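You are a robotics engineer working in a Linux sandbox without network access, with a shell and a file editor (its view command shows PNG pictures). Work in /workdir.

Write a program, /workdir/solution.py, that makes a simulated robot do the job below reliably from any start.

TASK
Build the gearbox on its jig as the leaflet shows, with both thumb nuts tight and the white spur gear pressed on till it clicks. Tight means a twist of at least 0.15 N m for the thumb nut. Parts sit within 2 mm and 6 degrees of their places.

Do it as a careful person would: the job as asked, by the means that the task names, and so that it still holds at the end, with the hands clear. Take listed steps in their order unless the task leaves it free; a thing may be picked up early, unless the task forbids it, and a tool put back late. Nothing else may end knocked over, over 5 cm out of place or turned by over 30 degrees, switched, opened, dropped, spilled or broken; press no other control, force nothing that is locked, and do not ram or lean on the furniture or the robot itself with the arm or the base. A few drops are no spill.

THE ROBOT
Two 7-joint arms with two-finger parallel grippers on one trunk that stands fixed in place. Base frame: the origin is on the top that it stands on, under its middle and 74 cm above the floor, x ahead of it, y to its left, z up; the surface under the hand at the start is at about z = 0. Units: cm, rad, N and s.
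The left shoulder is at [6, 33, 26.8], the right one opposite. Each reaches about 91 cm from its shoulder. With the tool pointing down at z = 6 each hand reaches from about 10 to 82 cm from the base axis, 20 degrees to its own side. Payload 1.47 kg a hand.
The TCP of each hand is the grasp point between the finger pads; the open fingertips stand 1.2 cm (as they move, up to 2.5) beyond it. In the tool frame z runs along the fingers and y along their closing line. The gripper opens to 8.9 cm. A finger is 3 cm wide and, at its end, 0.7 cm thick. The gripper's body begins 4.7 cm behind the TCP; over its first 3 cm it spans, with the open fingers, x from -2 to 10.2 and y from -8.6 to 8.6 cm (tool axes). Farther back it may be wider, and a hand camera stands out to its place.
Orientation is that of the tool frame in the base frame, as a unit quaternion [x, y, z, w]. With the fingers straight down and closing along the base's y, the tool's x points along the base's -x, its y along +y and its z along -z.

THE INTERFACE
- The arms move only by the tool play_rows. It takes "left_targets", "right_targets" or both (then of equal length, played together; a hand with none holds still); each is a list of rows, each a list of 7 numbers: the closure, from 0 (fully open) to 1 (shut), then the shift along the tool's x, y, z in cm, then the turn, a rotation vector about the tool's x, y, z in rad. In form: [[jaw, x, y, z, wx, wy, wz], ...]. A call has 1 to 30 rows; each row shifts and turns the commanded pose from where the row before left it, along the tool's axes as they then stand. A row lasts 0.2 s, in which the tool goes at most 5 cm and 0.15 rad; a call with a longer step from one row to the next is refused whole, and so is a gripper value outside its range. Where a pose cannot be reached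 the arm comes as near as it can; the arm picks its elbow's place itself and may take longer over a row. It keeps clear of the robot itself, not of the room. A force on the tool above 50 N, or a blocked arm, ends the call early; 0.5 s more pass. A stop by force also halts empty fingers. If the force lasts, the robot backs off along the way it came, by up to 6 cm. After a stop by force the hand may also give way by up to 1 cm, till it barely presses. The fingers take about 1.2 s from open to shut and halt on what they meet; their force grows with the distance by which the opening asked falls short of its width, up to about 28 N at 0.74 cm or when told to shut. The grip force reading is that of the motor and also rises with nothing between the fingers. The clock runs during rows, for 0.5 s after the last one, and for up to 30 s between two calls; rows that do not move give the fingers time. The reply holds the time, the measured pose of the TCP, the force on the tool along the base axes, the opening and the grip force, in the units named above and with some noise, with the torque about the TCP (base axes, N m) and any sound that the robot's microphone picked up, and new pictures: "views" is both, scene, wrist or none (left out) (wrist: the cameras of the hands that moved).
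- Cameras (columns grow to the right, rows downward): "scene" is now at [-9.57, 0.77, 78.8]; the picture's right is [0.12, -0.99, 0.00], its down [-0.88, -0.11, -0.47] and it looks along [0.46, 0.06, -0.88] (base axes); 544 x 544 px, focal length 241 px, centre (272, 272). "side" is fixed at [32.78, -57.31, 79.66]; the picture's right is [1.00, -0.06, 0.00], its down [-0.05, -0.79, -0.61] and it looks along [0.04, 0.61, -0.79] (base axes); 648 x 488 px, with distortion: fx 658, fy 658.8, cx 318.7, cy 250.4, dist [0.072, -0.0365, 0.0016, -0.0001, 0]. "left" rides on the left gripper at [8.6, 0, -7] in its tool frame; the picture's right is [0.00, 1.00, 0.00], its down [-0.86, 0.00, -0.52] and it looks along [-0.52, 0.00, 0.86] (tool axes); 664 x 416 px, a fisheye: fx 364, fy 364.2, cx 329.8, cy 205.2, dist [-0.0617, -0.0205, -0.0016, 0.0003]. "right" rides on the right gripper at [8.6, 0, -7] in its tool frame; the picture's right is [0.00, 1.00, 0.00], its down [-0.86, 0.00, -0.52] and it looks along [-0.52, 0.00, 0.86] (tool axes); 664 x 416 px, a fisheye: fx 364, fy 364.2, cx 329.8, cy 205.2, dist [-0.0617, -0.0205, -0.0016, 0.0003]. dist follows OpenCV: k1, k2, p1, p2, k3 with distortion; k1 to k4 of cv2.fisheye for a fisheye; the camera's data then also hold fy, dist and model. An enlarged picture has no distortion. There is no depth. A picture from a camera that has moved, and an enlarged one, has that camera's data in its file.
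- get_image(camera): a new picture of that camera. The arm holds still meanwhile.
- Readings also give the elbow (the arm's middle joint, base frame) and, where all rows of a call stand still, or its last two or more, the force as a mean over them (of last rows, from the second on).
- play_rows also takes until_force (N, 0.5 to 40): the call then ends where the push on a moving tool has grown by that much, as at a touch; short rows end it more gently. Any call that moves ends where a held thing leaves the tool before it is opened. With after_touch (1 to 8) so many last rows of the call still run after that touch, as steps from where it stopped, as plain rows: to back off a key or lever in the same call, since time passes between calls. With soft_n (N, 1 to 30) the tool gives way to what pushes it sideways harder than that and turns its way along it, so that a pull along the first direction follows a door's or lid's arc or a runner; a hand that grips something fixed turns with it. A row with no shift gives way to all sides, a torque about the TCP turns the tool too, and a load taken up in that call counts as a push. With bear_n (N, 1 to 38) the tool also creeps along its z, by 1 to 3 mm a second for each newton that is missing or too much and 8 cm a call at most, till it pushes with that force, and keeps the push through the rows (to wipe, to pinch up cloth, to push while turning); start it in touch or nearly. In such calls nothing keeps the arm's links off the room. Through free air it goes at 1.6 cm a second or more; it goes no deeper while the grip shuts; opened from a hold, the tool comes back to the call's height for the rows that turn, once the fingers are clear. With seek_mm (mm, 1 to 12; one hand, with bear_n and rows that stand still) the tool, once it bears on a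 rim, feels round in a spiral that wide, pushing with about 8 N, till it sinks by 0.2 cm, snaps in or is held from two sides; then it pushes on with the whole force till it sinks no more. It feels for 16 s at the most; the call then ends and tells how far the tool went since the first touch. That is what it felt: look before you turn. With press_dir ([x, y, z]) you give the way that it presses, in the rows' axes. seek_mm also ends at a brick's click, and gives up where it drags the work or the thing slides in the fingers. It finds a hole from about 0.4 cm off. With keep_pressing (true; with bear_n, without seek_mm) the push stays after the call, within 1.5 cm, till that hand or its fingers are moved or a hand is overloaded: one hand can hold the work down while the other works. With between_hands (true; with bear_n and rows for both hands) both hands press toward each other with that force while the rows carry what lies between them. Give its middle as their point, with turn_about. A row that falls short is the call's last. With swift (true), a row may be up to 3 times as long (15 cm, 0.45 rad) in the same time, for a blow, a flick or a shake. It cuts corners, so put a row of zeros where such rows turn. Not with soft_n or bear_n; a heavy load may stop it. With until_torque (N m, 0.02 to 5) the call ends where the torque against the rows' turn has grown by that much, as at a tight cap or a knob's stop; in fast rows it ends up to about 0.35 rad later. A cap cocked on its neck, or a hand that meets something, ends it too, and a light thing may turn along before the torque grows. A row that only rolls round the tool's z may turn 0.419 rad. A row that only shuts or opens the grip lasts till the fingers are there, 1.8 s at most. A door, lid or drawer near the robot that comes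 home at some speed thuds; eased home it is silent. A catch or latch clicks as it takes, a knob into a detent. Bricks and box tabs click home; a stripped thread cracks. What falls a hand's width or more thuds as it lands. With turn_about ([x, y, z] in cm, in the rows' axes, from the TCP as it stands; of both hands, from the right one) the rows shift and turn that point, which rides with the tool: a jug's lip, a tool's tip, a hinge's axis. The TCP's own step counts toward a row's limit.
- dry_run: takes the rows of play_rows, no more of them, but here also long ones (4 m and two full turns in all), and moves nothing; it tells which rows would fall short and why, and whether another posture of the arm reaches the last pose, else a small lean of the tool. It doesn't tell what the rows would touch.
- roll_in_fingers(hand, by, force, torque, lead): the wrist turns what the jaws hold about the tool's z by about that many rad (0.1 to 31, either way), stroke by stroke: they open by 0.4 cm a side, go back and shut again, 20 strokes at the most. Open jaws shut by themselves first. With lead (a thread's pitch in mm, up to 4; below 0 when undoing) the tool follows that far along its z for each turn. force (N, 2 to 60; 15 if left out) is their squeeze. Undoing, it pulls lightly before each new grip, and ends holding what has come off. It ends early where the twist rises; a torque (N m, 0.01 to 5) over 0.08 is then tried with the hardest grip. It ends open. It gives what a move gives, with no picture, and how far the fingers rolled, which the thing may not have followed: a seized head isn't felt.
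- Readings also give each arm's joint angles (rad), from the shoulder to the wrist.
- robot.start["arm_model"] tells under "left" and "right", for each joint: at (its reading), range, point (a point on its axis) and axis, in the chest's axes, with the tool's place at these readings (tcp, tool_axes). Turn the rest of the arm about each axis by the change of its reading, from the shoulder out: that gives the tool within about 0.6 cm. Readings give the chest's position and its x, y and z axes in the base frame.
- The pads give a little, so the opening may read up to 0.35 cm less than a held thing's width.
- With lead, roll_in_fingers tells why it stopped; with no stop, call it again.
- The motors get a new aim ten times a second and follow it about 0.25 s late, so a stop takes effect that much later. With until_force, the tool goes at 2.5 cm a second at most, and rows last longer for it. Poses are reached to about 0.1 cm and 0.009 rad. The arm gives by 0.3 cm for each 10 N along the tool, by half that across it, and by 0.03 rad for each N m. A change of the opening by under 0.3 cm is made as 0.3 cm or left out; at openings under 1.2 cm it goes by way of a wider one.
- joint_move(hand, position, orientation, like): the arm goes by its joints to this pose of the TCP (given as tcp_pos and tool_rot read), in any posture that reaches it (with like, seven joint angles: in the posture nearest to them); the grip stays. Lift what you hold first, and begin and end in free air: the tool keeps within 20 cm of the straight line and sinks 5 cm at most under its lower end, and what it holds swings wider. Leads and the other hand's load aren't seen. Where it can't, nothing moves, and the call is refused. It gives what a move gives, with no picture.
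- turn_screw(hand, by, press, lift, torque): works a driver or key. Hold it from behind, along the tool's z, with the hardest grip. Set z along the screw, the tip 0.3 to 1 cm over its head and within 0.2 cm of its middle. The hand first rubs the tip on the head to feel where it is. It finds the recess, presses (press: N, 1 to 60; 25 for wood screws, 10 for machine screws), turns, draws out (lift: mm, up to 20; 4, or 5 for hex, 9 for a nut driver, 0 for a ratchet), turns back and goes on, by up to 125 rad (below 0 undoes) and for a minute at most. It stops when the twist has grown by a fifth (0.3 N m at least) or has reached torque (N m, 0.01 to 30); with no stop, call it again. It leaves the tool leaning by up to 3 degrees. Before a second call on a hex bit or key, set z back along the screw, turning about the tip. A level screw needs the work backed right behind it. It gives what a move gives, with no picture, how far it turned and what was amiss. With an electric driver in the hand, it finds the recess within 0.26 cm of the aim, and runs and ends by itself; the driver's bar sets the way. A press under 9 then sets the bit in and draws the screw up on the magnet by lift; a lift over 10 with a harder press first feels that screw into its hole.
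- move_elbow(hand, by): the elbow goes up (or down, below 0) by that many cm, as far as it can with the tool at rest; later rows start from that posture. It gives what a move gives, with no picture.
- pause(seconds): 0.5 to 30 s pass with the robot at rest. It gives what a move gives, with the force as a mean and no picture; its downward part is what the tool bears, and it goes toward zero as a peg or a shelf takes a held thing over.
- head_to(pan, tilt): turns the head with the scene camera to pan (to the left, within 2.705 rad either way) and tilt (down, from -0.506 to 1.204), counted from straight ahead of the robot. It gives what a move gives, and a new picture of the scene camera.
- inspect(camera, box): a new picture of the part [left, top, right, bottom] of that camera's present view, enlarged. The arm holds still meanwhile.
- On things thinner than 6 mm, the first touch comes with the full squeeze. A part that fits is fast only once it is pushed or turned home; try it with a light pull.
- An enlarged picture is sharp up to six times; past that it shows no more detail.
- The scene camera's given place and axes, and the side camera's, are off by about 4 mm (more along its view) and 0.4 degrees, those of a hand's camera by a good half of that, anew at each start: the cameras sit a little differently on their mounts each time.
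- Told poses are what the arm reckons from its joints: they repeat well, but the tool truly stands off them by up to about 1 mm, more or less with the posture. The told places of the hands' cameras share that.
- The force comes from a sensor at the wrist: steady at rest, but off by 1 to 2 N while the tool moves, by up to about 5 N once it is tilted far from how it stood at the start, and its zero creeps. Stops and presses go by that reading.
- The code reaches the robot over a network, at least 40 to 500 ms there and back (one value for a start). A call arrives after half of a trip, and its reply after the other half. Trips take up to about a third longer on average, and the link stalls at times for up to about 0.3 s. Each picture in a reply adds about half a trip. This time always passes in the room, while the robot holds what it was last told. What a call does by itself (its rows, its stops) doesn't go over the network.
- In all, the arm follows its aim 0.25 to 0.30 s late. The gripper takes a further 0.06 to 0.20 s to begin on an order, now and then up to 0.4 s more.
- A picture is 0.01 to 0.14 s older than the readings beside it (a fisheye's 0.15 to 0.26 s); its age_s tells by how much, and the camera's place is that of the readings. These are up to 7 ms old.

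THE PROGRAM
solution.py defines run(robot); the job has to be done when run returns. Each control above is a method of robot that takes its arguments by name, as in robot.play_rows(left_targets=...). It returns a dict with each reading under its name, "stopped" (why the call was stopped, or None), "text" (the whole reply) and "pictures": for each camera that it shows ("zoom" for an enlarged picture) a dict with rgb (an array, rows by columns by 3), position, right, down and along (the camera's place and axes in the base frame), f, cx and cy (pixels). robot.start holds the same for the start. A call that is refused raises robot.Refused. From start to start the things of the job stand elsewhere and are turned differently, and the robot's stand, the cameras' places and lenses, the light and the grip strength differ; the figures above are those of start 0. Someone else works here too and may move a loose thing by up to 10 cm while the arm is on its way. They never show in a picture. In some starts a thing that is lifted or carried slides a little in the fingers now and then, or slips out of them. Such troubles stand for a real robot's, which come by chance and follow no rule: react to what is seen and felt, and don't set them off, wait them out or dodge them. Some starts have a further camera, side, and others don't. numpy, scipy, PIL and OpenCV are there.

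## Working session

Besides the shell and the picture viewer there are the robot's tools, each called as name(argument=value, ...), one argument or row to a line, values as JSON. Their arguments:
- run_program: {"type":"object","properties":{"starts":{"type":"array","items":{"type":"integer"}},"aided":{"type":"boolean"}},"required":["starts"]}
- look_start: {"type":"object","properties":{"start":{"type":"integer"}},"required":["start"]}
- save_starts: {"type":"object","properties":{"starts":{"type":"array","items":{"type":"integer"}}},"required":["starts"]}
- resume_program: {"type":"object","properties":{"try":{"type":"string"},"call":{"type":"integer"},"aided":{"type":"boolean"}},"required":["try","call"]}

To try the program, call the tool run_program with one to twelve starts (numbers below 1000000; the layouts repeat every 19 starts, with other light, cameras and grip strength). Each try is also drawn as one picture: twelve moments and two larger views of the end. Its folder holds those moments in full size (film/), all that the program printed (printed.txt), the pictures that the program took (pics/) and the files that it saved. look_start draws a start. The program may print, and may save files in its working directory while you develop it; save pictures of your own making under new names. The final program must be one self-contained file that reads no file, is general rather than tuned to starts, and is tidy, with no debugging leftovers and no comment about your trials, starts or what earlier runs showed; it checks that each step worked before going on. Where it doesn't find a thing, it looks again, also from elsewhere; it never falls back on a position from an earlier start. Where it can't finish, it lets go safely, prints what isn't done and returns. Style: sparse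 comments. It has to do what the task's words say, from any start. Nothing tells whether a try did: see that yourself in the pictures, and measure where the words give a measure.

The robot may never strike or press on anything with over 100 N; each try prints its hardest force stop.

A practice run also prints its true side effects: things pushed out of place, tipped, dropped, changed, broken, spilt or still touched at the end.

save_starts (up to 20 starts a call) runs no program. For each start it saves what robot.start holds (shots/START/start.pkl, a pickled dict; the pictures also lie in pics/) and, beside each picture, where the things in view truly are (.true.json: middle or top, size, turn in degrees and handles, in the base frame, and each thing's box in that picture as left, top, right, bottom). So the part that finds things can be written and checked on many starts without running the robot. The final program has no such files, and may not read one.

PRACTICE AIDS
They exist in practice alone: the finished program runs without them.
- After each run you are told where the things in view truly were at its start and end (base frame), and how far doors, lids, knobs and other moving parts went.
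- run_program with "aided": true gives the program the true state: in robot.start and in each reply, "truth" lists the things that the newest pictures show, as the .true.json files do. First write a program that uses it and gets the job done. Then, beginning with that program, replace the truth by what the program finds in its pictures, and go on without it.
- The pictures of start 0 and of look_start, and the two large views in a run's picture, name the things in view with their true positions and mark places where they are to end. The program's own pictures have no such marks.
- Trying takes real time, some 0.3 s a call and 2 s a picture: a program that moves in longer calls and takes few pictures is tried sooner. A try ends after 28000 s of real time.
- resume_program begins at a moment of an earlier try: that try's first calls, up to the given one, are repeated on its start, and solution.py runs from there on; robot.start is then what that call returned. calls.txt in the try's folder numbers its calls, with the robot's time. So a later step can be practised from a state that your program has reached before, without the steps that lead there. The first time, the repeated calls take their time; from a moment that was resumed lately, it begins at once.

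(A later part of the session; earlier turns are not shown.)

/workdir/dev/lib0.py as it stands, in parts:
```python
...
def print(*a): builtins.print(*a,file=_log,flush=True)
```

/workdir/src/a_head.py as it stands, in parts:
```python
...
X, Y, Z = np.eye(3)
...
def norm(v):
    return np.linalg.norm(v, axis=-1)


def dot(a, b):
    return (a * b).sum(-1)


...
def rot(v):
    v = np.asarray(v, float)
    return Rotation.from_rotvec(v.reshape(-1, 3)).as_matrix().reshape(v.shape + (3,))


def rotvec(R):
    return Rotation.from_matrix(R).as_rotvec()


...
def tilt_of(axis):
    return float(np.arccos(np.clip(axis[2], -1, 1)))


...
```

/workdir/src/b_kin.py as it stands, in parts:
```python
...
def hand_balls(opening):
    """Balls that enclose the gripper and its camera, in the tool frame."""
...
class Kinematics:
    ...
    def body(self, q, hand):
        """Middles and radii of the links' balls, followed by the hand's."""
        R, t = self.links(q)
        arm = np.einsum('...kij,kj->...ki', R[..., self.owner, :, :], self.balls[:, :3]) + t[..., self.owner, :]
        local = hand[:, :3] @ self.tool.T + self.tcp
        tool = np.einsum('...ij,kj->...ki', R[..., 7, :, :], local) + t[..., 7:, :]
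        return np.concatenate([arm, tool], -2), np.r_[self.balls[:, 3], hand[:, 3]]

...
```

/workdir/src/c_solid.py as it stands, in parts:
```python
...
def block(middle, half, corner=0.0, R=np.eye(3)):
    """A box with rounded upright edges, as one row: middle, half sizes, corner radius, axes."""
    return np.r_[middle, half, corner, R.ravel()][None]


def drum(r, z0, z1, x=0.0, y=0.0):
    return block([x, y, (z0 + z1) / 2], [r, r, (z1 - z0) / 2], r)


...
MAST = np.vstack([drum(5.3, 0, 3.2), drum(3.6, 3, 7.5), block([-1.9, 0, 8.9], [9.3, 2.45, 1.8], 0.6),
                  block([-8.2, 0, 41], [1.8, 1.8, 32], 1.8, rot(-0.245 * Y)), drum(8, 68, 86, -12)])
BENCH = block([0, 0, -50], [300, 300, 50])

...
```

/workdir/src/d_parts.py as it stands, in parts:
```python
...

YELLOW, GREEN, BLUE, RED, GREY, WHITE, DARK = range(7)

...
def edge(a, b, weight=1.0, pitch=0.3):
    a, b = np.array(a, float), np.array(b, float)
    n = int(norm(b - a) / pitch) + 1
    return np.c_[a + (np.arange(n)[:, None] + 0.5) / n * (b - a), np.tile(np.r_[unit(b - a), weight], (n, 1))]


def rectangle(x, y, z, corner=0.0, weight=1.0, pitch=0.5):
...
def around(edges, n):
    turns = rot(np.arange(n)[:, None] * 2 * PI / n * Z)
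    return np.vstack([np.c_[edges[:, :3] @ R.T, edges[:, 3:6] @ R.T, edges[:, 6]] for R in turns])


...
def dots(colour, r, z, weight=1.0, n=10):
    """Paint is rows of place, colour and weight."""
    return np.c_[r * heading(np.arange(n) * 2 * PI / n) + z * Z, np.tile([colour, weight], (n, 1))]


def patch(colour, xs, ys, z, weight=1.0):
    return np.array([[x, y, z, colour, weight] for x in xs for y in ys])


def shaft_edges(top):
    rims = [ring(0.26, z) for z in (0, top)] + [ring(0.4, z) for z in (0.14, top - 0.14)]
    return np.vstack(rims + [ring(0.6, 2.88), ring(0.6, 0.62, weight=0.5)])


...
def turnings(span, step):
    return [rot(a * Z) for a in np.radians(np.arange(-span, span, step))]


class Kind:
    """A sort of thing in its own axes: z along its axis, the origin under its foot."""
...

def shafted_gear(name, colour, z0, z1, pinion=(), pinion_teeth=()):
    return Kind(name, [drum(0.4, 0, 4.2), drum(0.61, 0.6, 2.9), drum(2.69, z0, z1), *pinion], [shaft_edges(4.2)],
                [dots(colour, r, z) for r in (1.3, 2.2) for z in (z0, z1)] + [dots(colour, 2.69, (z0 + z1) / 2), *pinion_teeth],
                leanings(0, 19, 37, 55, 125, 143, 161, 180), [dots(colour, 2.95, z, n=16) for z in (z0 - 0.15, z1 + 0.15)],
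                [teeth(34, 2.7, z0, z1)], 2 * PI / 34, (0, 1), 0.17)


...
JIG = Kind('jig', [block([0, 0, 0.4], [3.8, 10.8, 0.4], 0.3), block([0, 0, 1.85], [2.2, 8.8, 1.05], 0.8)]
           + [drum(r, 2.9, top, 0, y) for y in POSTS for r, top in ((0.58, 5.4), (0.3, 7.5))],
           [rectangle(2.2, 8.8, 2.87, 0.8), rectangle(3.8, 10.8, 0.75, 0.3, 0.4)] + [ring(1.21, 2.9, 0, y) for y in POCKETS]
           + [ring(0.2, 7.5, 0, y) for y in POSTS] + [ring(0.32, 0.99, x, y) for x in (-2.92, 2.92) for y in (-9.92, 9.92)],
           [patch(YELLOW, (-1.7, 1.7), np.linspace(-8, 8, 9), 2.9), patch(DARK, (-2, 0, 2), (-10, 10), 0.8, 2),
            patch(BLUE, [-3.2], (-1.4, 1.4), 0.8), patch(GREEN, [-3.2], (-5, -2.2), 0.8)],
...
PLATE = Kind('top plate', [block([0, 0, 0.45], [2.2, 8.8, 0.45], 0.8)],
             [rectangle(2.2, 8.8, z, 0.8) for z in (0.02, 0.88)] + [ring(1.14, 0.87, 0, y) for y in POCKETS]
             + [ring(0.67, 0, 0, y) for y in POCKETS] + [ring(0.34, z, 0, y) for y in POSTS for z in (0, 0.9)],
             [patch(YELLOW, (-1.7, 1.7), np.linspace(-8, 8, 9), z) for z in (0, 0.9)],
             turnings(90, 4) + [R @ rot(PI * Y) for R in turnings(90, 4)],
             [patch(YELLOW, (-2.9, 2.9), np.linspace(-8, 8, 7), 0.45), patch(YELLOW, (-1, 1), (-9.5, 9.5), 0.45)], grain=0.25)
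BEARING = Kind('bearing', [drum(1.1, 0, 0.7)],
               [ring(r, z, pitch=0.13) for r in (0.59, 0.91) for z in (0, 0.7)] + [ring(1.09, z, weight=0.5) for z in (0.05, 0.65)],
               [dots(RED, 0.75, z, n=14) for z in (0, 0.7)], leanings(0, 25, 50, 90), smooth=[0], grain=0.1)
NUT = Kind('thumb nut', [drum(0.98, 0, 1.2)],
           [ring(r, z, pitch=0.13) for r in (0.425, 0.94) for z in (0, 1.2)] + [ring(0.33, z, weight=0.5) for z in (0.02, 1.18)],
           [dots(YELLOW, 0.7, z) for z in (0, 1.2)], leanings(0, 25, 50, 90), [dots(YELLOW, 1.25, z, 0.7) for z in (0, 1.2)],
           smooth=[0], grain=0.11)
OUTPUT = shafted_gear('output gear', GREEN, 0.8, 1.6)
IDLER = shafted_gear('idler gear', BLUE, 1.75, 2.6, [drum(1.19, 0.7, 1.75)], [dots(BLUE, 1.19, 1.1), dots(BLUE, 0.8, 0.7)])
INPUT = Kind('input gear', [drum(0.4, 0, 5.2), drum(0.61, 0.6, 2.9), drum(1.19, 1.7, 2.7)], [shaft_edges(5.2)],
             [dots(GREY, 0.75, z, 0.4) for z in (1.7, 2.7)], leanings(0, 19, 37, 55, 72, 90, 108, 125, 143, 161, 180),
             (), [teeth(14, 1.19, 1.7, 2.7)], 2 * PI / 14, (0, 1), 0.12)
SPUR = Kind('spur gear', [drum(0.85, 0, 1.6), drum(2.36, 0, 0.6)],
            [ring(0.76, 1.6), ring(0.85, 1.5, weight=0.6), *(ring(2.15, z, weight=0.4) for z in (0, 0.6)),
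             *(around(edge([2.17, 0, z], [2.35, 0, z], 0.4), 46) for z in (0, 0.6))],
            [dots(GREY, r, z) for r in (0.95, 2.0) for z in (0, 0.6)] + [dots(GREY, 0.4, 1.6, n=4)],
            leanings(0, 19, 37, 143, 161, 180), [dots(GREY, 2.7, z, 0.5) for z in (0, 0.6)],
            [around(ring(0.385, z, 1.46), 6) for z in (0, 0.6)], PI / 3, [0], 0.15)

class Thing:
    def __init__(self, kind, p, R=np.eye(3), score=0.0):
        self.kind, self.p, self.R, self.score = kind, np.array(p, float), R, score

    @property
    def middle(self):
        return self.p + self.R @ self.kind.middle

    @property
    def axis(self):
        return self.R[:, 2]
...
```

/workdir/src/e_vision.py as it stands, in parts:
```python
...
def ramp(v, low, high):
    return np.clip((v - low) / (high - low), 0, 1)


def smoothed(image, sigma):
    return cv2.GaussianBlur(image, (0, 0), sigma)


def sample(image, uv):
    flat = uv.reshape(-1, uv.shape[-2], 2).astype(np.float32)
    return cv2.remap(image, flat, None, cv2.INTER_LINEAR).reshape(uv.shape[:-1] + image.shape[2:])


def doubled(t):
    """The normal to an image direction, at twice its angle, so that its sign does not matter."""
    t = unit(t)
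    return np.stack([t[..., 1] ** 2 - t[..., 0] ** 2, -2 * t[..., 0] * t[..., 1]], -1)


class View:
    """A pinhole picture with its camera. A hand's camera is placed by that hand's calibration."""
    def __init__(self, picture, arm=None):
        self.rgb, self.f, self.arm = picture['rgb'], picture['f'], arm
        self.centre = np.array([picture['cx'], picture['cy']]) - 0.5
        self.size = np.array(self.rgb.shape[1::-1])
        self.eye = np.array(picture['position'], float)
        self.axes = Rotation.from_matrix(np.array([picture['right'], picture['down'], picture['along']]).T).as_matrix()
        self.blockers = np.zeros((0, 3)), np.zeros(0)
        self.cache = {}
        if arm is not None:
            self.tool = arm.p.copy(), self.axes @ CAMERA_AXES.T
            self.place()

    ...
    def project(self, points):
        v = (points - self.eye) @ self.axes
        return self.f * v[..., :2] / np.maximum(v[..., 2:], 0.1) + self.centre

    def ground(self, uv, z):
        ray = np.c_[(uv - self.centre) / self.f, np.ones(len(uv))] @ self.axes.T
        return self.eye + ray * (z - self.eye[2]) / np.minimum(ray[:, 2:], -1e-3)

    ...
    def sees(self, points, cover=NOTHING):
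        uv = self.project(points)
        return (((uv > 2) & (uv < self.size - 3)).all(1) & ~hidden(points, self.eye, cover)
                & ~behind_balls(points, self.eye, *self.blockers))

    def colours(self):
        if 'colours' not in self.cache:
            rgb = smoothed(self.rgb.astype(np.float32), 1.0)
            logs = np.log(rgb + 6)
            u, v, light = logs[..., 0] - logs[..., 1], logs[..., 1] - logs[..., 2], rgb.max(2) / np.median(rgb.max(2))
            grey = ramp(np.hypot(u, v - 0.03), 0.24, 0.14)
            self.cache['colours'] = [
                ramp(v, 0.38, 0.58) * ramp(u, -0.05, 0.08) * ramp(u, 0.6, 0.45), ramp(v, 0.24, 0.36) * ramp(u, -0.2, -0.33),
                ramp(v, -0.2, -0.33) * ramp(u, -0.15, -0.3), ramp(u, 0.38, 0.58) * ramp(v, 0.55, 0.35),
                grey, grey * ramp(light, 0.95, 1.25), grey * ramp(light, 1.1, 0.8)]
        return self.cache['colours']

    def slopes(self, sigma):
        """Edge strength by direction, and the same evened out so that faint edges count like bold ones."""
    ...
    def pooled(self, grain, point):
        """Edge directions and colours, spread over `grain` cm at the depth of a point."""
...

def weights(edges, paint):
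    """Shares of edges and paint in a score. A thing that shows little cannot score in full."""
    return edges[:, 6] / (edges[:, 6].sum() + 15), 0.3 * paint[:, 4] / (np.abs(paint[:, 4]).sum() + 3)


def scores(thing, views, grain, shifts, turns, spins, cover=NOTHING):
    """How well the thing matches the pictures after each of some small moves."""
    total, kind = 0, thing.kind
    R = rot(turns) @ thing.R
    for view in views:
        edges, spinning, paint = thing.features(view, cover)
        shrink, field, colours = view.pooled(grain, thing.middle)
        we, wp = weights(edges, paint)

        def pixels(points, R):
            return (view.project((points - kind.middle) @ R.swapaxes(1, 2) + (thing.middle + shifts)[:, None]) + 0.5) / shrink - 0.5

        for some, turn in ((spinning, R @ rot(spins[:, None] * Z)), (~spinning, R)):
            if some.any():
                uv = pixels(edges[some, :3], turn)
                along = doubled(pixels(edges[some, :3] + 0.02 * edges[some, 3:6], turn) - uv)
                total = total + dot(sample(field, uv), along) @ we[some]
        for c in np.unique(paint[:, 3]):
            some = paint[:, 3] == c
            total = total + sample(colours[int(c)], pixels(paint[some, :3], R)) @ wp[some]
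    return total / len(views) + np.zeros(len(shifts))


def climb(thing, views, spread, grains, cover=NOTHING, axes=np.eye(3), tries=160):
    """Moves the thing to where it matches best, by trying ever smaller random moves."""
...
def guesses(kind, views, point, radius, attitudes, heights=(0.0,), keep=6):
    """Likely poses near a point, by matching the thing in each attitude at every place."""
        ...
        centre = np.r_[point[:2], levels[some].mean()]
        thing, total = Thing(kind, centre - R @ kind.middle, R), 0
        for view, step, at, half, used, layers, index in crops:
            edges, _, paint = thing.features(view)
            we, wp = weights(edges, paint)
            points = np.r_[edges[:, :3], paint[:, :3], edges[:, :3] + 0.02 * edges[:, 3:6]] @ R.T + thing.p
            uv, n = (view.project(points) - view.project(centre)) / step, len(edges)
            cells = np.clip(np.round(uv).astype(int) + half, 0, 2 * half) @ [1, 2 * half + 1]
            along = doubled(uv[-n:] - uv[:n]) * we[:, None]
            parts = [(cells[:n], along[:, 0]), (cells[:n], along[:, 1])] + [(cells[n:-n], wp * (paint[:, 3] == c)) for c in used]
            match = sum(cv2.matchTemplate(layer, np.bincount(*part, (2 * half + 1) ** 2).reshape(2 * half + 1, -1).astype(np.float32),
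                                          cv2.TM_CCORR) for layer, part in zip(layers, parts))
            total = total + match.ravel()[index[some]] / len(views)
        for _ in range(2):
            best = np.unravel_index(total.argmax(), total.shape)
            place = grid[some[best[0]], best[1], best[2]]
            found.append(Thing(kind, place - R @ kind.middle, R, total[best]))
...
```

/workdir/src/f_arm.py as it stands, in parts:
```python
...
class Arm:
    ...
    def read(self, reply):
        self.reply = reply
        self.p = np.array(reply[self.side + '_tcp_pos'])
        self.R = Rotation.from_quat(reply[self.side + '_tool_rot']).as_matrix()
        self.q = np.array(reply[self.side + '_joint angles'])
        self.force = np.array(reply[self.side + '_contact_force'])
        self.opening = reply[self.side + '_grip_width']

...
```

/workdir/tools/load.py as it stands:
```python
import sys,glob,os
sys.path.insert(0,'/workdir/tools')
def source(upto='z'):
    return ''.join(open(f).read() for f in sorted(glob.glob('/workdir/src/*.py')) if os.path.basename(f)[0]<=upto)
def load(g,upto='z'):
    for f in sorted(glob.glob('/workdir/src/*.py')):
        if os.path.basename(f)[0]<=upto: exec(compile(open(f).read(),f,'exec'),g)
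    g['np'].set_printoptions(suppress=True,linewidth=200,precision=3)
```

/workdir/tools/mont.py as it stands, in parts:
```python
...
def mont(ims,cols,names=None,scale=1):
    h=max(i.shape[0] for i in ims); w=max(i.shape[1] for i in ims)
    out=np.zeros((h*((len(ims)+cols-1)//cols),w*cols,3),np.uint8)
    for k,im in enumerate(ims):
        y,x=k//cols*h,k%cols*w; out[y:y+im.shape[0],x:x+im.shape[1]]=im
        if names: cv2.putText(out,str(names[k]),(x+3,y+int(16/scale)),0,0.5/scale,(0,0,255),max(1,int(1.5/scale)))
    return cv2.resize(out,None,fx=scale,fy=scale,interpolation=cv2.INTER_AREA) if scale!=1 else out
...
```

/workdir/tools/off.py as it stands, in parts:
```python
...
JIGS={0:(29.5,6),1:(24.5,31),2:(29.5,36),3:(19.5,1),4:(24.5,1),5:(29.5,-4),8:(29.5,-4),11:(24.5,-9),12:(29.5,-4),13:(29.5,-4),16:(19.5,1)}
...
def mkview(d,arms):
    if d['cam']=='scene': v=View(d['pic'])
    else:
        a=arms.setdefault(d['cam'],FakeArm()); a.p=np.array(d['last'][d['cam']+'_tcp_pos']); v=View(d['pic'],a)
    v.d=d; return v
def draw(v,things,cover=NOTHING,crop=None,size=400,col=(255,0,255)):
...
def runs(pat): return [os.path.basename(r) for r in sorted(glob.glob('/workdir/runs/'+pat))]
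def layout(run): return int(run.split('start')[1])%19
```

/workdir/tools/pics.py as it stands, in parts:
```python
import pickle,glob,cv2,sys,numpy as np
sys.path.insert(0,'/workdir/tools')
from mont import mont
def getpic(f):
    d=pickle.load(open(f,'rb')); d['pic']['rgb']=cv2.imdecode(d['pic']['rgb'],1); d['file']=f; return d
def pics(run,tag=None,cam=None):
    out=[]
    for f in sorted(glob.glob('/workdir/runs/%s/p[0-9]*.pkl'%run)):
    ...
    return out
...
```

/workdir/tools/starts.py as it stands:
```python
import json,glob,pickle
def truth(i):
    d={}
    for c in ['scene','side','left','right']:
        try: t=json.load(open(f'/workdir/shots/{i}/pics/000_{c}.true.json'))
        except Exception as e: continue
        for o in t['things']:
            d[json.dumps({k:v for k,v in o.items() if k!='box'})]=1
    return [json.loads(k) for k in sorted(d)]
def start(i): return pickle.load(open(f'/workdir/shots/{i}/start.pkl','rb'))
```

View /workdir/view/a.png

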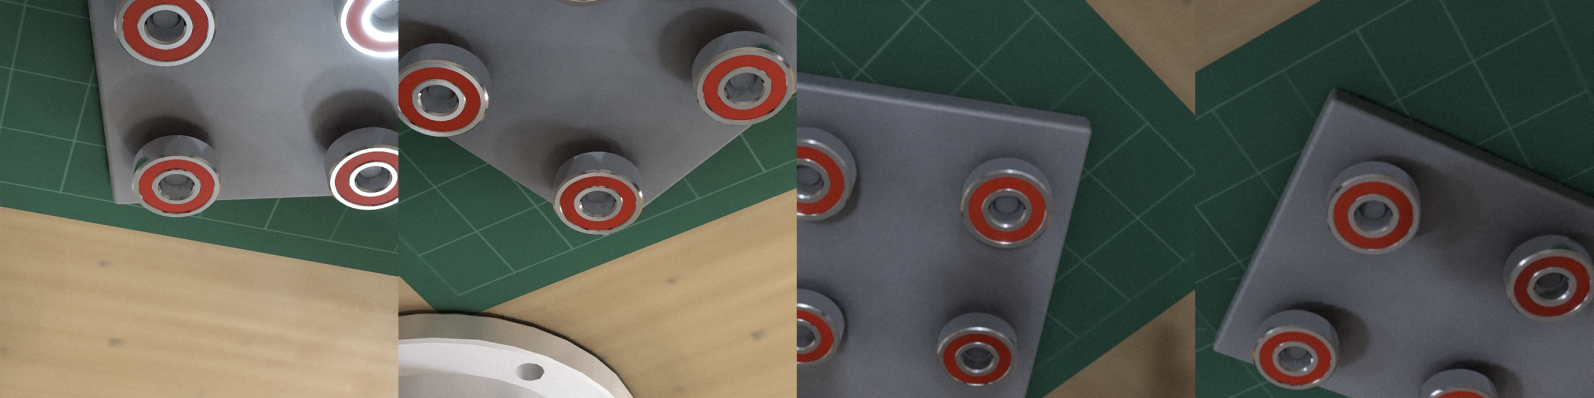

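```bash
cd /workdir; python3 - <<'EOF'
s=open('src/d_parts.py').read()
s=s.replace("YELLOW, GREEN, BLUE, RED, GREY, WHITE, DARK = range(7)","YELLOW, GREEN, BLUE, RED, GREY, WHITE, DARK, BUSY = range(8)")
s=s.replace("""def shafted_gear(name, colour, z0, z1, pinion=(), pinion_teeth=()):
    return Kind(name, [drum(0.4, 0, 4.2), drum(0.61, 0.6, 2.9), drum(2.69, z0, z1), *pinion], [shaft_edges(4.2)],
                [dots(colour, r, z) for r in (1.3, 2.2) for z in (z0, z1)] + [dots(colour, 2.69, (z0 + z1) / 2), *pinion_teeth],
                leanings""","""def shafted_gear(name, colour, z0, z1, pinion=False):
    solids, edges = [drum(0.4, 0, 4.2), drum(0.61, 0.6, 2.9), drum(2.69, z0, z1)], [shaft_edges(4.2)]
    paint = [dots(colour, r, z) for r in (1.3, 2.2) for z in (z0, z1)] + [dots(colour, 2.69, (z0 + z1) / 2)]
    if pinion:
        solids.append(drum(1.19, 0.7, z0))
        edges.append(around(edge([1.18, 0, 0.8], [1.18, 0, z0 - 0.1], 0.6), 28))
        paint += [dots(colour, 1.19, 1.0, 2), dots(colour, 0.8, 0.7)]
    return Kind(name, solids, edges, paint,
                leanings""")
s=s.replace("1.75, 2.6, [drum(1.19, 0.7, 1.75)], [dots(BLUE, 1.19, 1.1), dots(BLUE, 0.8, 0.7)])","1.75, 2.6, pinion=True)")
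s=s.replace("""

class Thing""","""BLOCK = Kind('gear block', [block([0, 0, 0.6], [6.6, 6.6, 0.6])], [rectangle(6.6, 6.6, 1.2)],
             [patch(GREY, (-5.5, -2, 2, 5.5), (-5.5, -2, 2, 5.5), 1.2)], turnings(45, 5),
             [patch(GREY, (-7.6, 7.6), (-4, 0, 4), 0), patch(GREY, (-4, 0, 4), (-7.6, 7.6), 0)], grain=0.35)
BOARD = Kind('bearing board', [block([0, 0, 0.25], [4.2, 6.7, 0.25])] + [drum(0.75, 0, 1.25, x, y) for x in (-2.4, 2.4) for y in (-4.8, 0, 4.8)],
             [rectangle(4.2, 6.7, 0.5)], [patch(GREY, [0], np.linspace(-6, 6, 7), 0.5), patch(GREY, (-3.3, 3.3), (-2.4, 2.4), 0.5)],
             turnings(90, 5), [patch(GREY, (-5.2, 5.2), (-4, 0, 4), 0), patch(GREY, (-2, 2), (-7.7, 7.7), 0)], grain=0.35)
SLOPE = rot(0.48 * Y)
LEAFLET = Kind('leaflet', [block(SLOPE @ [0.3, 0, 14.85], [0.3, 21, 14.85], 0, SLOPE), block([15.5, 0, 11], [4, 21, 11])],
               [edge(SLOPE @ a, SLOPE @ b, pitch=1) for a, b in
                [([0, -21, z], [0, 21, z]) for z in (0, 29.7)] + [([0, y, 0], [0, y, 29.7]) for y in (-21, 21)]],
               [np.c_[SLOPE[:, 2] * z + y * Y[None], WHITE, 1] for z in (1, 8, 15, 22, 28) for y in np.linspace(-20, 20, 9)], [],
               [patch(WHITE, [-2], np.linspace(-18, 18, 9), 0), patch(WHITE, [3], (-24, 24), 5), patch(WHITE, [8], (-24, 24), 14)])


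class Thing""")
open('src/d_parts.py','w').write(s)
s=open('src/e_vision.py').read()
s=s.replace("""                grey, grey * ramp(light, 0.95, 1.25), grey * ramp(light, 1.1, 0.8)]
""","""                grey, ramp(np.hypot(u, v - 0.03), 0.34, 0.24) * ramp(light, 1.1, 1.35), grey * ramp(light, 1.1, 0.8)]
""")
s+='''

def overhead(views, low, high, scale):
    """Pictures from one place, joined into one that looks straight down on a part of the bench."""
    eye = views[0].eye
    xs, ys = np.arange(high[0], low[0], -1 / scale), np.arange(high[1], low[1], -1 / scale)
    floor = np.stack([*np.meshgrid(xs, ys, indexing='ij'), np.zeros((len(xs), len(ys)))], -1)
    rgb, covered = 0, 0
    for view in views:
        uv = view.project(floor)
        inside = np.clip(np.minimum(uv, view.size - 1 - uv).min(-1, keepdims=True), 0, 40) ** 2 * (view.f / 100) ** 6
        rgb, covered = rgb + inside * sample(view.rgb, uv), covered + inside
    rgb = np.where(covered > 0, rgb / (covered + 1e-9), np.median(views[0].rgb, (0, 1)))
    joined = View(dict(rgb=rgb.astype(np.uint8), f=scale * eye[2], position=eye, right=-Y, down=-X, along=-Z,
                       cx=(high[1] - eye[1]) * scale + 0.5, cy=(high[0] - eye[0]) * scale + 0.5))
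    joined.blockers, joined.covered = views[0].blockers, covered[..., 0] > 0
    return joined


def hints(kind, view, cover):
    """Places where an overhead picture has the thing's colour, or for steel, much fine detail."""
    scale = view.f / view.eye[2]
    if kind is INPUT:
        field = view.slopes(0.06 * scale)[0]
        field = field / np.maximum(np.sqrt(norm(field)), 1)[..., None]
        heat = (smoothed(norm(field), 0.7 * scale) - norm(smoothed(field, 0.7 * scale))) / 4
    else:
        heat = smoothed(view.colours()[int(kind.paint[0, 3])], min(0.45 * kind.size, 2.5) * scale)
    width = int(max(kind.size, 2) * scale) | 1
    v, u = np.nonzero((heat == cv2.dilate(heat, np.ones((width, width), np.uint8))) & (heat > 0.12))
    order = np.argsort(-heat[v, u])
    points = view.ground(np.c_[u, v][order], kind.height / 2)
    return points[view.sees(points, cover)]


def scout(kind, view, cover, most):
    """Things of a kind in an overhead picture, the likeliest first."""
    found = []
    for point in hints(kind, view, cover)[:most]:
        for guess in guesses(kind, [view], point, 0.6 * kind.size + 0.3, kind.attitudes, keep=2):
            spread = [0.2, 0.2, 0.1] + ([0.15] * 3 if kind.round else [0, 0, 0.04])
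            found.append(climb(guess, [view], spread, kind.grain * np.array([1, 1, 0.8, 0.6, 0.5, 0.5]), tries=100))
    kept = []
    for thing in sorted(found, key=lambda t: -t.score):
        if all(norm(thing.middle - k.middle) > max(1.9, 0.7 * kind.size) for k in kept):
            kept.append(thing)
    return kept
'''
open('src/e_vision.py','w').write(s)
EOF
cat > dev/t_survey.py <<'EOF'
exec(open('/workdir/tools/off.py').read())
from starts import start,truth
KINDS={'gear block':BLOCK,'bearing board':BOARD,'top plate':PLATE,'idler gear':IDLER,'output gear':OUTPUT,'spur gear':SPUR,'gearbox bearing':BEARING,'thumb nut':NUT,'input gear':INPUT}
ims=[]
class R0: pass
for run in runs(sys.argv[1]):
    D=pics(run,'wide')+pics(run,'tile')
    if not D: continue
    V=[mkview(d,{}) for d in D]; J=np.r_[JIGS[layout(run)],0]; st=start(layout(run))
    B=[Kinematics(st['arm_model'][s],np.array(st['chest position'])).body(np.array(D[0]['last'][s+'_joint angles']),hand_balls(8)) for s in('left','right')]
    V[0].blockers=[np.concatenate(v) for v in zip(*B)]; V[0].blockers[1]=V[0].blockers[1]-0.7
    t0=time.time(); w=overhead(V[:1],[0,-60],[70,70],4); G=scout(JIG,w,MAST,8); jig=G[0]
    print(run,'jig',jig.p-J,rotvec(jig.R)[2].round(2),np.round([g.score for g in G[:3]],2),'%.1f'%(time.time()-t0))
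    L=[climb(Thing(LEAFLET,jig.p+[22,y,0]),V[:1],[3,7,0,0,0,.08],[2.5,2.5,2,1.5,1.2,1,.8,.6,.5,.5],tries=400) for y in(0,-64)]
    print('   leaflets',[(np.round(l.p-J,1),rotvec(l.R)[2].round(2),round(l.score,2)) for l in L],[np.round(o['centre']-J-[9.65,0,0],1) for o in truth(layout(run)) if o['name']=='gearbox leaflet'])
    top=overhead(V,J+[-30,-38,0],J+[30,38,0],16)
    T={json.dumps(o['centre']):o for d in D for o in d['truth']} if (json:=__import__('json')) else 0
    cover=np.vstack([MAST]+[l.solids() for l in L]); found=[jig]+L; out=[]
    for name,kind in KINDS.items():
        t0=time.time(); G=scout(kind,top,cover,{BEARING:12,INPUT:12,NUT:14}.get(kind,6)); tr=[o for o in T.values() if o['name']==name]
        ok=[any(norm((g.middle-o['centre']-(jig.p-J))[:2])<1.3 for o in tr) for g in G]
        out.append('%s %s|%s(%d) %.0fs'%(name[:7],' '.join('%.2f'%g.score for g,k in zip(G,ok) if k),' '.join(['%.2f'%g.score for g,k in zip(G,ok) if not k][:2]),len(tr),time.time()-t0))
        found+=G[:max(1,len(tr))]
    print('   '+'; '.join(out)); ims.append(cv2.resize(draw(top,found),None,fx=.5,fy=.5,interpolation=cv2.INTER_AREA))
cv2.imwrite('/workdir/view/a.png',mont(ims,3))
EOF
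(python3 dev/t_survey.py '012_start1[13]' > /tmp/o1 2>&1 &  python3 dev/t_survey.py '013_*' > /tmp/o2 2>&1; wait); cat /tmp/o1 /tmp/o2
```

```text
Traceback (most recent call last):
  File "/workdir/dev/t_survey.py", line 12, in <module>
    t0=time.time(); w=overhead(V[:1],[0,-60],[70,70],4); G=scout(JIG,w,MAST,8); jig=G[0]
                                                                                    ~^^^
IndexError: list index out of range
Traceback (most recent call last):
  File "/workdir/dev/t_survey.py", line 12, in <module>
    t0=time.time(); w=overhead(V[:1],[0,-60],[70,70],4); G=scout(JIG,w,MAST,8); jig=G[0]
                                                                                    ~^^^
IndexError: list index out of range
```

```bash
cd /workdir; python3 - <<'EOF'
s=open('src/c_solid.py').read()
s=s.replace("""block([-8.2, 0, 41], [1.8, 1.8, 32], 1.8, rot(-0.245 * Y)), drum(8, 68, 86, -12)])
""","""block([-8.2, 0, 41], [1.8, 1.8, 32], 1.8, rot(-0.245 * Y))])
HEAD = drum(8, 68, 86, -12)
""")
open('src/c_solid.py','w').write(s)
EOF
(python3 dev/t_survey.py '012_start1[13]' > /tmp/o1 2>&1 &  python3 dev/t_survey.py '013_*' > /tmp/o2 2>&1; wait); cat /tmp/o1 /tmp/o2
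```

```text
012_start11 jig [-0.173 -0.033  0.136] -3.14 [0.5  0.08 0.06] 5.3
   leaflets [(array([22. , -7.2,  0.1]), np.float64(0.01), np.float64(0.78)), (array([ 20.2, -63.1,   0.1]), np.float64(0.03), np.float64(0.64))] [array([20.6, -7.3, 13.3])]
   gear bl |0.93 0.59(0) 1s; bearing |1.04 0.80(0) 1s; top pla 1.09|0.92 0.38(1) 1s; idler g 0.62|0.53 0.47(1) 1s; output  0.62|0.59 0.55(1) 1s; spur ge |0.35 0.34(1) 2s; gearbox 0.93 0.92 0.91 0.90 0.90 0.86|0.57 0.34(6) 1s; thumb n |0.53(2) 2s; input g |0.58 0.53(1) 7s
012_start13 jig [ 0.097 -0.336  0.007] -3.14 [0.66 0.31 0.05] 4.9
   leaflets [(array([23.9,  6.4,  0. ]), np.float64(0.05), np.float64(0.88)), (array([ 23.1, -64.7,   0. ]), np.float64(-0.01), np.float64(0.67))] [array([22.8,  7.2, 13.3])]
   gear bl |1.00 0.61(0) 1s; bearing |1.01 0.77(0) 1s; top pla 1.07|0.93 0.35(1) 2s; idler g |0.51 0.49(1) 1s; output  0.55|0.59 0.51(1) 1s; spur ge |0.26(1) 1s; gearbox 0.92 0.91 0.90 0.90 0.89 0.89|0.49 0.43(6) 1s; thumb n |0.49(2) 2s; input g |0.62 0.52(1) 6s
013_start1 jig [-0.296  0.046  0.339] -0.01 [0.55 0.15 0.11] 5.8
   leaflets [(array([18.1,  8.3,  0.3]), np.float64(-0.07), np.float64(0.64)), (array([ 22.6, -64. ,   0.3]), np.float64(-0.02), np.float64(0.8))] []
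   gear bl |1.06 0.39(0) 1s; bearing |0.79 0.53(0) 1s; top pla |0.94 0.46(1) 2s; idler g 0.44|0.55(1) 1s; output  0.66|0.52 0.52(1) 1s; spur ge |0.25 0.25(1) 2s; gearbox 0.90 0.86 0.85|0.91 0.88(6) 1s; thumb n |0.64 0.47(2) 2s; input g |0.65 0.55(1) 8s
013_start12 jig [-0.062 -0.364  0.006] -3.14 [0.67 0.28 0.08] 5.2
   leaflets [(array([21.4,  2.7,  0. ]), np.float64(-0.0), np.float64(0.87)), (array([ 22.7, -64.9,   0. ]), np.float64(-0.01), np.float64(0.69))] [array([20.6,  3. , 13.3])]
   gear bl |0.99 0.57(0) 1s; bearing |1.03 0.79(0) 1s; top pla 0.96|0.93 0.39(1) 2s; idler g 0.38|0.49 0.43(1) 1s; output  0.38|0.56 0.54(1) 1s; spur ge |0.28(1) 1s; gearbox 0.96 0.96 0.94 0.93 0.90 0.90|0.49 0.33(6) 1s; thumb n |0.63 0.61(2) 2s; input g 0.58|0.58 0.49(1) 6s
013_start16 jig [ 0.1   -0.163  0.052] -0.0 [0.59 0.35 0.06] 3.9
   leaflets [(array([22. , -3.2,  0.1]), np.float64(0.04), np.float64(0.81)), (array([ 23. , -64.7,   0.1]), np.float64(-0.02), np.float64(0.68))] [array([21. , -2.6, 13.3])]
   gear bl |1.04 0.59(0) 1s; bearing |1.00 0.79(0) 1s; top pla 1.08|0.95 0.41(1) 2s; idler g 0.50|0.49 0.49(1) 1s; output  0.46|0.62 0.58(1) 1s; spur ge |0.44 0.23(1) 1s; gearbox 0.94 0.93 0.92 0.90 0.88 0.86|0.33 0.31(6) 1s; thumb n |0.43(2) 1s; input g 0.55|0.59 0.55(1) 5s
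013_start2 jig [0.401 0.085 0.315] 3.13 [0.59 0.42 0.11] 4.4
   leaflets [(array([21. ,  7.9,  0.3]), np.float64(0.01), np.float64(0.68)), (array([ 23.7, -64.5,   0.3]), np.float64(-0.01), np.float64(0.81))] []
   gear bl |1.08 0.70(0) 1s; bearing |0.80 0.54(0) 0s; top pla 1.09|0.96 0.46(1) 1s; idler g 0.38|0.59 0.39(1) 1s; output  0.60|0.57 0.28(1) 1s; spur ge |0.23 0.23(1) 1s; gearbox 0.81|0.92 0.90(6) 1s; thumb n |0.49(2) 1s; input g |0.66 0.63(1) 5s
013_start3 jig [-0.091  0.073  0.221] -0.0 [0.58 0.35 0.1 ] 5.7
   leaflets [(array([23.4, -1.7,  0.2]), np.float64(0.07), np.float64(0.94)), (array([ 23. , -64.4,   0.2]), np.float64(-0.0), np.float64(0.81))] [array([22.6, -1.3, 13.3])]
   gear bl |1.07 0.58(0) 1s; bearing |1.04 0.81(0) 1s; top pla 1.08|0.93 0.34(1) 1s; idler g 0.53|0.46 0.45(1) 1s; output  0.62|0.57 0.56(1) 1s; spur ge |0.46 0.28(1) 1s; gearbox 0.93 0.92 0.92 0.90 0.89 0.87|0.49 0.32(6) 1s; thumb n |0.44(2) 1s; input g 0.58|0.56 0.48(1) 5s
013_start4 jig [0.134 0.338 0.145] -0.0 [0.61 0.33 0.06] 3.5
   leaflets [(array([23.7,  6.2,  0.1]), np.float64(0.09), np.float64(0.86)), (array([ 22.9, -64.3,   0.1]), np.float64(-0.01), np.float64(0.81))] [array([22. ,  6.6, 13.3])]
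   gear bl |1.08 0.48(0) 1s; bearing |0.80 0.47(0) 1s; top pla 0.97|0.91(1) 1s; idler g 0.65|0.54 0.51(1) 1s; output  |0.54 0.40(1) 1s; spur ge |0.21 0.21(1) 1s; gearbox 0.94 0.93 0.93 0.92 0.85 0.83|0.55 0.52(6) 1s; thumb n |0.49(2) 1s; input g 0.56|0.60 0.48(1) 5s
013_start5 jig [-0.287  0.249  0.073] -3.14 [0.72 0.39 0.1 ] 4.2
   leaflets [(array([22.6, -3.7,  0.1]), np.float64(0.03), np.float64(0.89)), (array([ 22.5, -64.3,   0.1]), np.float64(-0.01), np.float64(0.79))] [array([21.8, -3.7, 13.3])]
   gear bl |1.08 0.59(0) 1s; bearing |1.03 0.80(0) 1s; top pla 1.04|0.91(1) 1s; idler g 0.43|0.49 0.49(1) 1s; output  0.60|0.58 0.55(1) 1s; spur ge |0.57 0.00(1) 1s; gearbox 0.92 0.92 0.90 0.88 0.87 0.85|0.53 0.34(6) 1s; thumb n |0.50 0.43(2) 1s; input g |0.63 0.50(1) 5s
013_start8 jig [ 0.53  -0.758 -0.175] -3.13 [0.6  0.38 0.07] 3.4
   leaflets [(array([23.5, -2.6, -0.2]), np.float64(-0.03), np.float64(0.84)), (array([ 23.6, -65.1,  -0.2]), np.float64(-0.02), np.float64(0.65))] [array([21.8, -2.2, 13.3])]
   gear bl |1.08 0.62(0) 1s; bearing |1.04 0.80(0) 1s; top pla 1.09|0.95 0.38(1) 1s; idler g 0.57|0.52 0.45(1) 1s; output  0.49|0.59 0.54(1) 1s; spur ge |0.24 0.19(1) 1s; gearbox 0.87 0.86 0.86 0.86 0.85 0.84|0.25 0.25(6) 1s; thumb n |0.45(2) 1s; input g |0.61 0.49(1) 5s
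```

```bash
cd /workdir; cat > /tmp/m.py <<'EOF'
exec(open('/workdir/tools/off.py').read())
ims=[]
for run in ['012_start13','013_start8','013_start3']:
    V=[mkview(d,{}) for d in pics(run,'wide')+pics(run,'tile')]; J=np.r_[JIGS[layout(run)],0]
    top=overhead(V,J+[-24,-38,0],J+[28,38,0],16); C=top.colours()
    f=top.pooled(.17,J)[1]
    a=top.rgb[...,::-1]; b=(np.dstack([C[BLUE],C[GREEN],C[YELLOW]])*255).astype(np.uint8); c=(np.dstack([C[GREY],C[WHITE],cv2.resize(norm(f),a.shape[1::-1])])*255).astype(np.uint8)
    ims+=[a,b,c]
cv2.imwrite('/workdir/view/a.png',mont(ims,3,scale=0.52))
EOF
python3 /tmp/m.py
```

```text
(no output)
```

View /workdir/view/a.png

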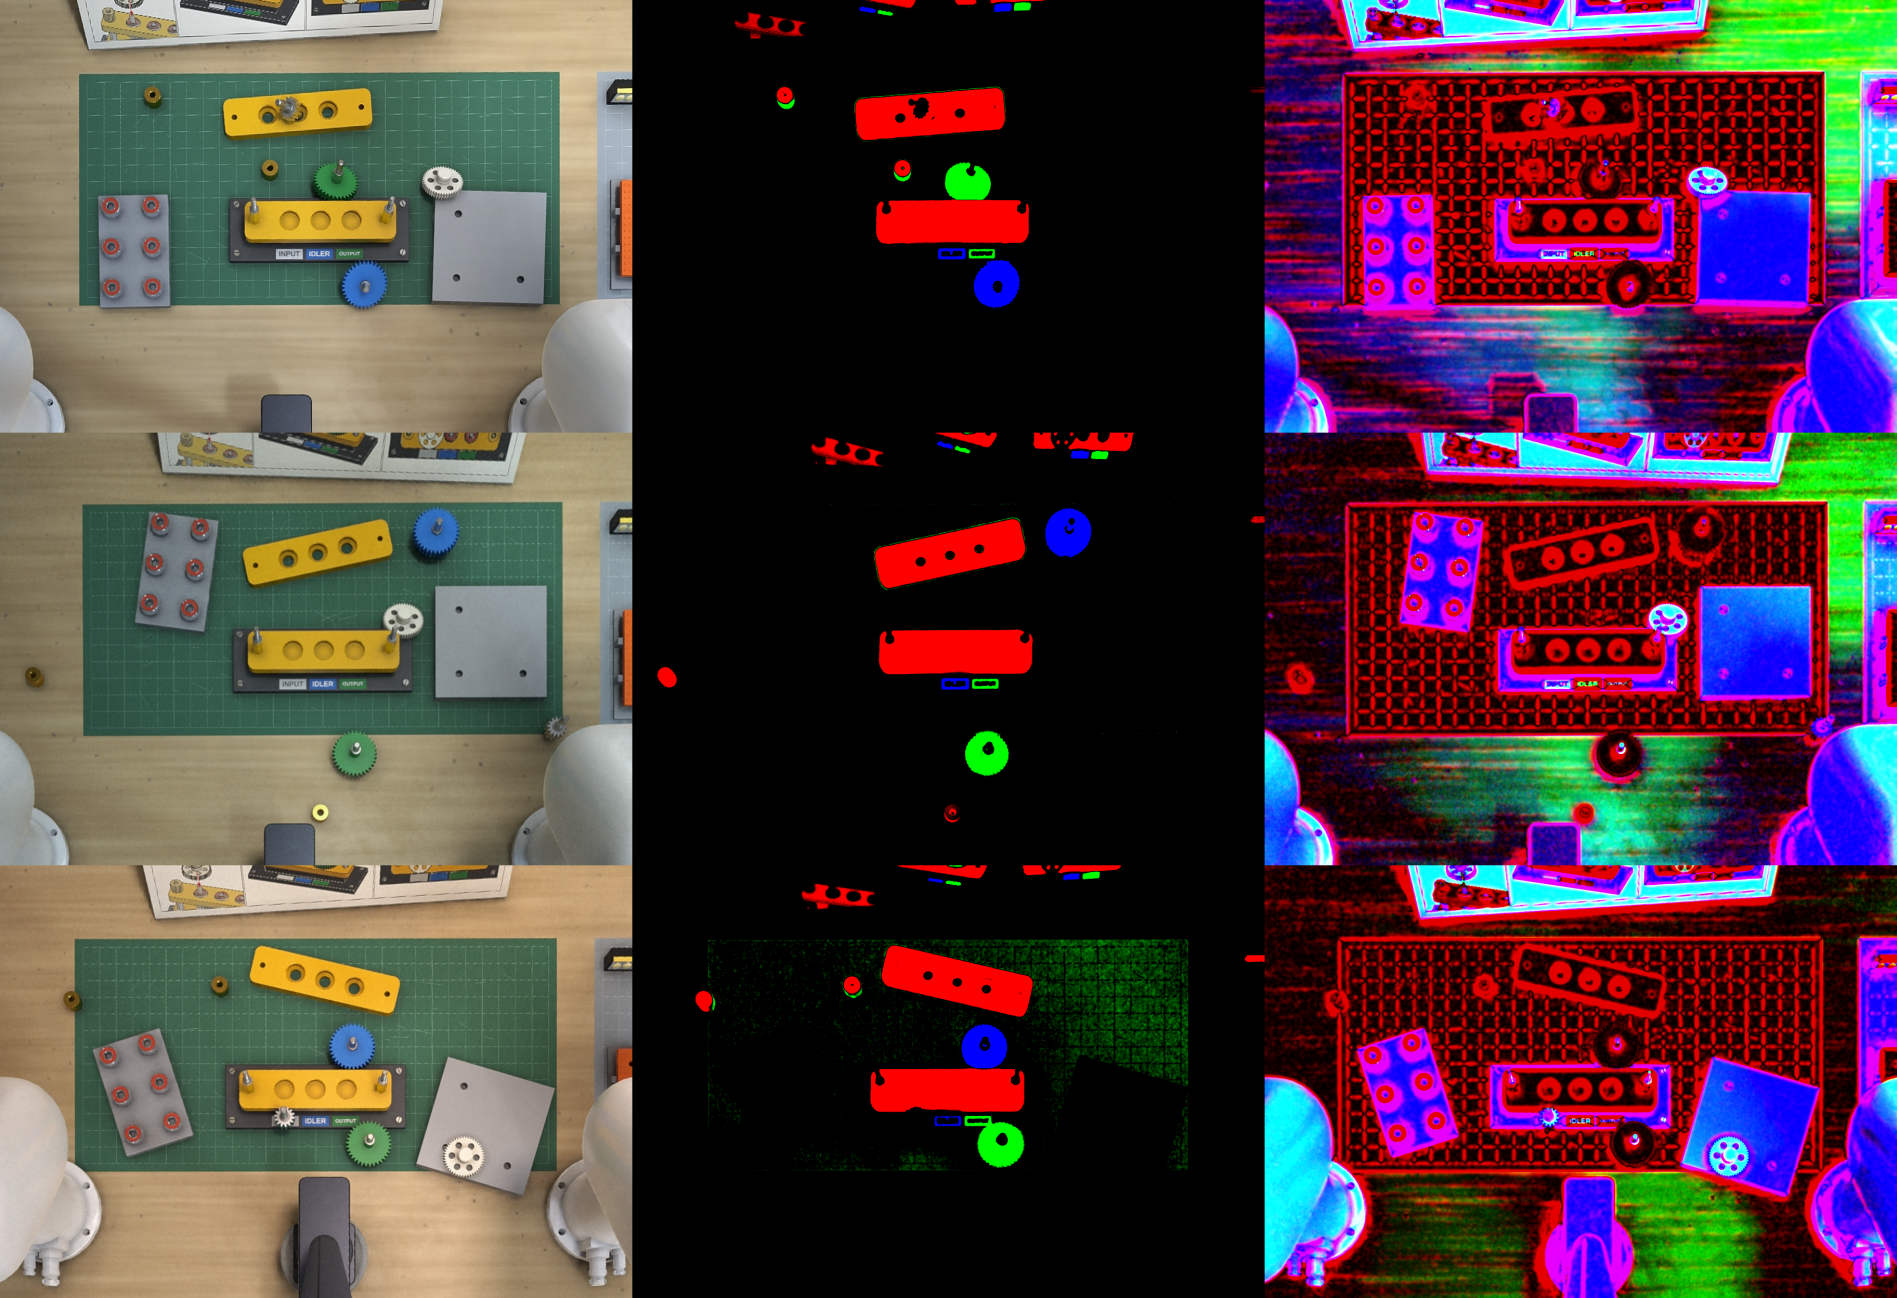

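```bash
cd /workdir; python3 - <<'EOF'
s=open('src/e_vision.py').read()
s=s.replace("""def weights(edges, paint):
    \"\"\"Shares of edges and paint in a score. A thing that shows little cannot score in full.\"\"\"
    return edges[:, 6] / (edges[:, 6].sum() + 15), 0.3 * paint[:, 4] / (np.abs(paint[:, 4]).sum() + 3)
""","""def weights(view, edges, paint):
    \"\"\"Shares of edges and paint in a score. A thing that shows little cannot score in full.\"\"\"
    return edges[:, 6] / (edges[:, 6].sum() + 15), view.tint * paint[:, 4] / (np.abs(paint[:, 4]).sum() + 3)


def distinct(along, weight):
    \"\"\"Edge directions less most of their mean, so that mere stripes do not score.\"\"\"
    return along - 0.7 * (weight @ along)[..., None, :]
""")
s=s.replace("weights(edges, paint)\n","weights(view, edges, paint)\n")
a=s.index("        for some, turn in ((spinning"); b=s.index("        for c in np.unique(paint[:, 3]):")
s=s[:a]+"""        spun = R @ rot(spins[:, None] * Z)
        uv, ahead = (np.concatenate([pixels(points[spinning], spun), pixels(points[~spinning], R)], 1)
                     for points in (edges[:, :3], edges[:, :3] + 0.02 * edges[:, 3:6]))
        if len(edges):
            total = total + dot(sample(field, uv), distinct(doubled(ahead - uv), we)) @ we
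"""+s[b:]
s=s.replace("along = doubled(uv[-n:] - uv[:n]) * we[:, None]","along = distinct(doubled(uv[-n:] - uv[:n]), we) * we[:, None]")
s=s.replace("        self.cache = {}\n","        self.tint, self.cache = 0.3, {}\n")
s=s.replace("    joined.blockers, joined.covered = views[0].blockers, covered[..., 0] > 0\n","    joined.blockers, joined.covered, joined.tint = views[0].blockers, covered[..., 0] > 0, 0.8\n")
s=s.replace("ramp(v, 0.38, 0.58) * ramp(u, -0.05, 0.08) * ramp(u, 0.6, 0.45), ramp(v, 0.24, 0.36) * ramp(u, -0.2, -0.33),","ramp(v - 0.5 * np.minimum(u, 0.25), 0.3, 0.46) * ramp(u, -0.16, -0.06) * ramp(u, 0.6, 0.45),\n                ramp(v, 0.26, 0.38) * ramp(u, -0.2, -0.33),")
a=s.index("def hints("); b=s.index("def scout(")
s=s[:a]+'''def hints(kind, view, cover):
    """Places where an overhead picture has a patch of the thing's colour, or for a grey gear, much fine detail."""
    scale, colour = view.f / view.eye[2], int(kind.paint[0, 3])
    sigma = min(0.45 * kind.size, 2.5) * scale
    if kind.round and colour == GREY:
        field = view.slopes(0.06 * scale)[0]
        field = field / np.maximum(norm(field) ** 0.7, 1)[..., None]
        sigma = 0.55 * kind.solids[:, 3].max() * scale
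        heat = (smoothed(norm(field), sigma) - norm(smoothed(field, sigma))) / 3
    else:
        heat = smoothed(view.colours()[colour], sigma) - 0.9 * smoothed(view.colours()[colour], 2.2 * sigma)
    width = int(max(kind.size, 2) * scale) | 1
    v, u = np.nonzero((heat == cv2.dilate(heat, np.ones((width, width), np.uint8))) & (heat > 0.07))
    order = np.argsort(-heat[v, u])
    points = view.ground(np.c_[u, v][order], kind.height / 2)
    return points[view.sees(points, cover)]


'''+s[b:]
s=s.replace("""tries=100))
""","""tries=100))
            found[-1].score -= 0.1 * min(tilt_of(found[-1].axis), 1.2) * kind.round
""")
open('src/e_vision.py','w').write(s)
s=open('dev/t_survey.py').read()
s=s.replace("""    print('   leaflets'""","""    if 0: print('   leaflets'""").replace("""' '.join(['%.2f'%g.score for g,k in zip(G,ok) if not k][:2])""","""' '.join(['%.2f'%g.score+(str(np.round(g.middle-J)[:2].astype(int))+'t%.0f'%np.degrees(tilt_of(g.axis)) if kind.round else '') for g,k in zip(G,ok) if not k][:1])""")
s=s.replace("""'%s %s|%s(%d) %.0fs'%(name[:7],' '.join('%.2f'%g.score for g,k in zip(G,ok) if k)""","""'%s %s|%s(%d)%.0s'%(name[:3],' '.join(['%.2f'%g.score for g,k in zip(G,ok) if k][-2:])""")
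s=s.replace("out.append(","(out if kind.round else []).append(").replace("    print(run,'jig'","    if 0: print(run,'jig'").replace("print('   '+","print(run[9:]+' '+")
open('dev/t_survey.py','w').write(s)
EOF
(python3 dev/t_survey.py '01[23]_start1?' > /tmp/o1 2>&1 &  python3 dev/t_survey.py '013_start?' > /tmp/o2 2>&1; wait); cat /tmp/o1 /tmp/o2
```

```text
11 idl 1.02|0.21[-4  0]t23(1); out 1.07|0.40[-4 -3]t114(1); spu 1.10|0.71[ 5 21]t8(1); gea 1.31 1.27|0.26[ 26 -24]t18(6); thu 1.33 1.33|0.85[ 26 -16]t8(2); inp |0.62[ 11 -13]t36(1)
13 idl 0.89|0.24[-4  0]t26(1); out 0.94|0.27[-4 -2]t115(1); spu 0.99|0.54[27 16]t8(1); gea 1.30 1.30|0.71[29 -9]t52(6); thu 1.35 1.26|1.02[28 -2]t7(2); inp 0.63|0.67[-4  3]t115(1)
12 idl 0.68|0.11[ 21 -12]t38(1); out 0.38|0.33[-5 -2]t116(1); spu 1.12|0.57[26 19]t38(1); gea 1.31 1.31|0.33[ 26 -13]t84(6); thu 1.32 1.32|0.86[25 -6]t12(2); inp 0.81|0.59[25 11]t52(1)
16 idl 1.01|0.21[-3  1]t20(1); out 0.74|0.20[-2 -3]t19(1); spu 1.09|0.59[24  6]t121(1); gea 1.27 1.26|0.35[ 26 -19]t37(6); thu 1.37 1.29|0.87[ 27 -12]t23(2); inp 0.78|0.61[24  3]t56(1)
1 idl 0.77|0.15[-3 -3]t29(1); out 1.08|0.30[23 12]t60(1); spu 1.17|0.67[ 6 25]t16(1); gea 1.24|1.31[ 8 27]t2(6); thu 1.37|0.88[22  2]t6(2); inp |0.66[26 -1]t45(1)
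2 idl 0.73|0.08[25 12]t52(1); out 1.04|0.21[26 12]t54(1); spu 1.16|0.65[-16  23]t17(1); gea 1.30 1.17|1.32[-5 26]t4(6); thu 1.28|0.92[26  2]t4(2); inp |0.66[ 15 -34]t91(1)
3 idl 0.93|0.19[-3  1]t21(1); out 0.90|0.12[ 24 -17]t125(1); spu 0.74|0.59[27 15]t40(1); gea 1.29 1.28|0.60[ 29 -17]t73(6); thu 1.30 1.24|0.85[ 28 -10]t14(2); inp 0.83|0.61[-7 21]t110(1)
4 idl 0.97|0.22[-3  1]t24(1); out 0.31|0.12[ 26 -10]t52(1); spu 1.13|0.55[25 21]t50(1); gea 1.26 1.23|0.73[29 -9]t59(6); thu 1.36 1.34|1.02[28 -2]t10(2); inp 0.79|0.62[-3  4]t112(1)
5 idl 1.04|0.17[-4 -1]t28(1); out 0.97|0.40[-5 -3]t116(1); spu 1.10|0.69[-5 23]t14(1); gea 1.28 1.25|0.40[ 27 -19]t15(6); thu 1.40 1.30|0.91[ 27 -12]t10(2); inp |0.64[-4  4]t115(1)
8 idl 0.99|0.23[-3 -2]t29(1); out 0.81|0.32[-4 -5]t116(1); spu 1.09|0.65[15 14]t13(1); gea 1.26 1.25|0.18[ 27 -16]t8(6); thu 1.34 1.29|0.91[ 27 -11]t12(2); inp |0.63[-3  3]t116(1)
```

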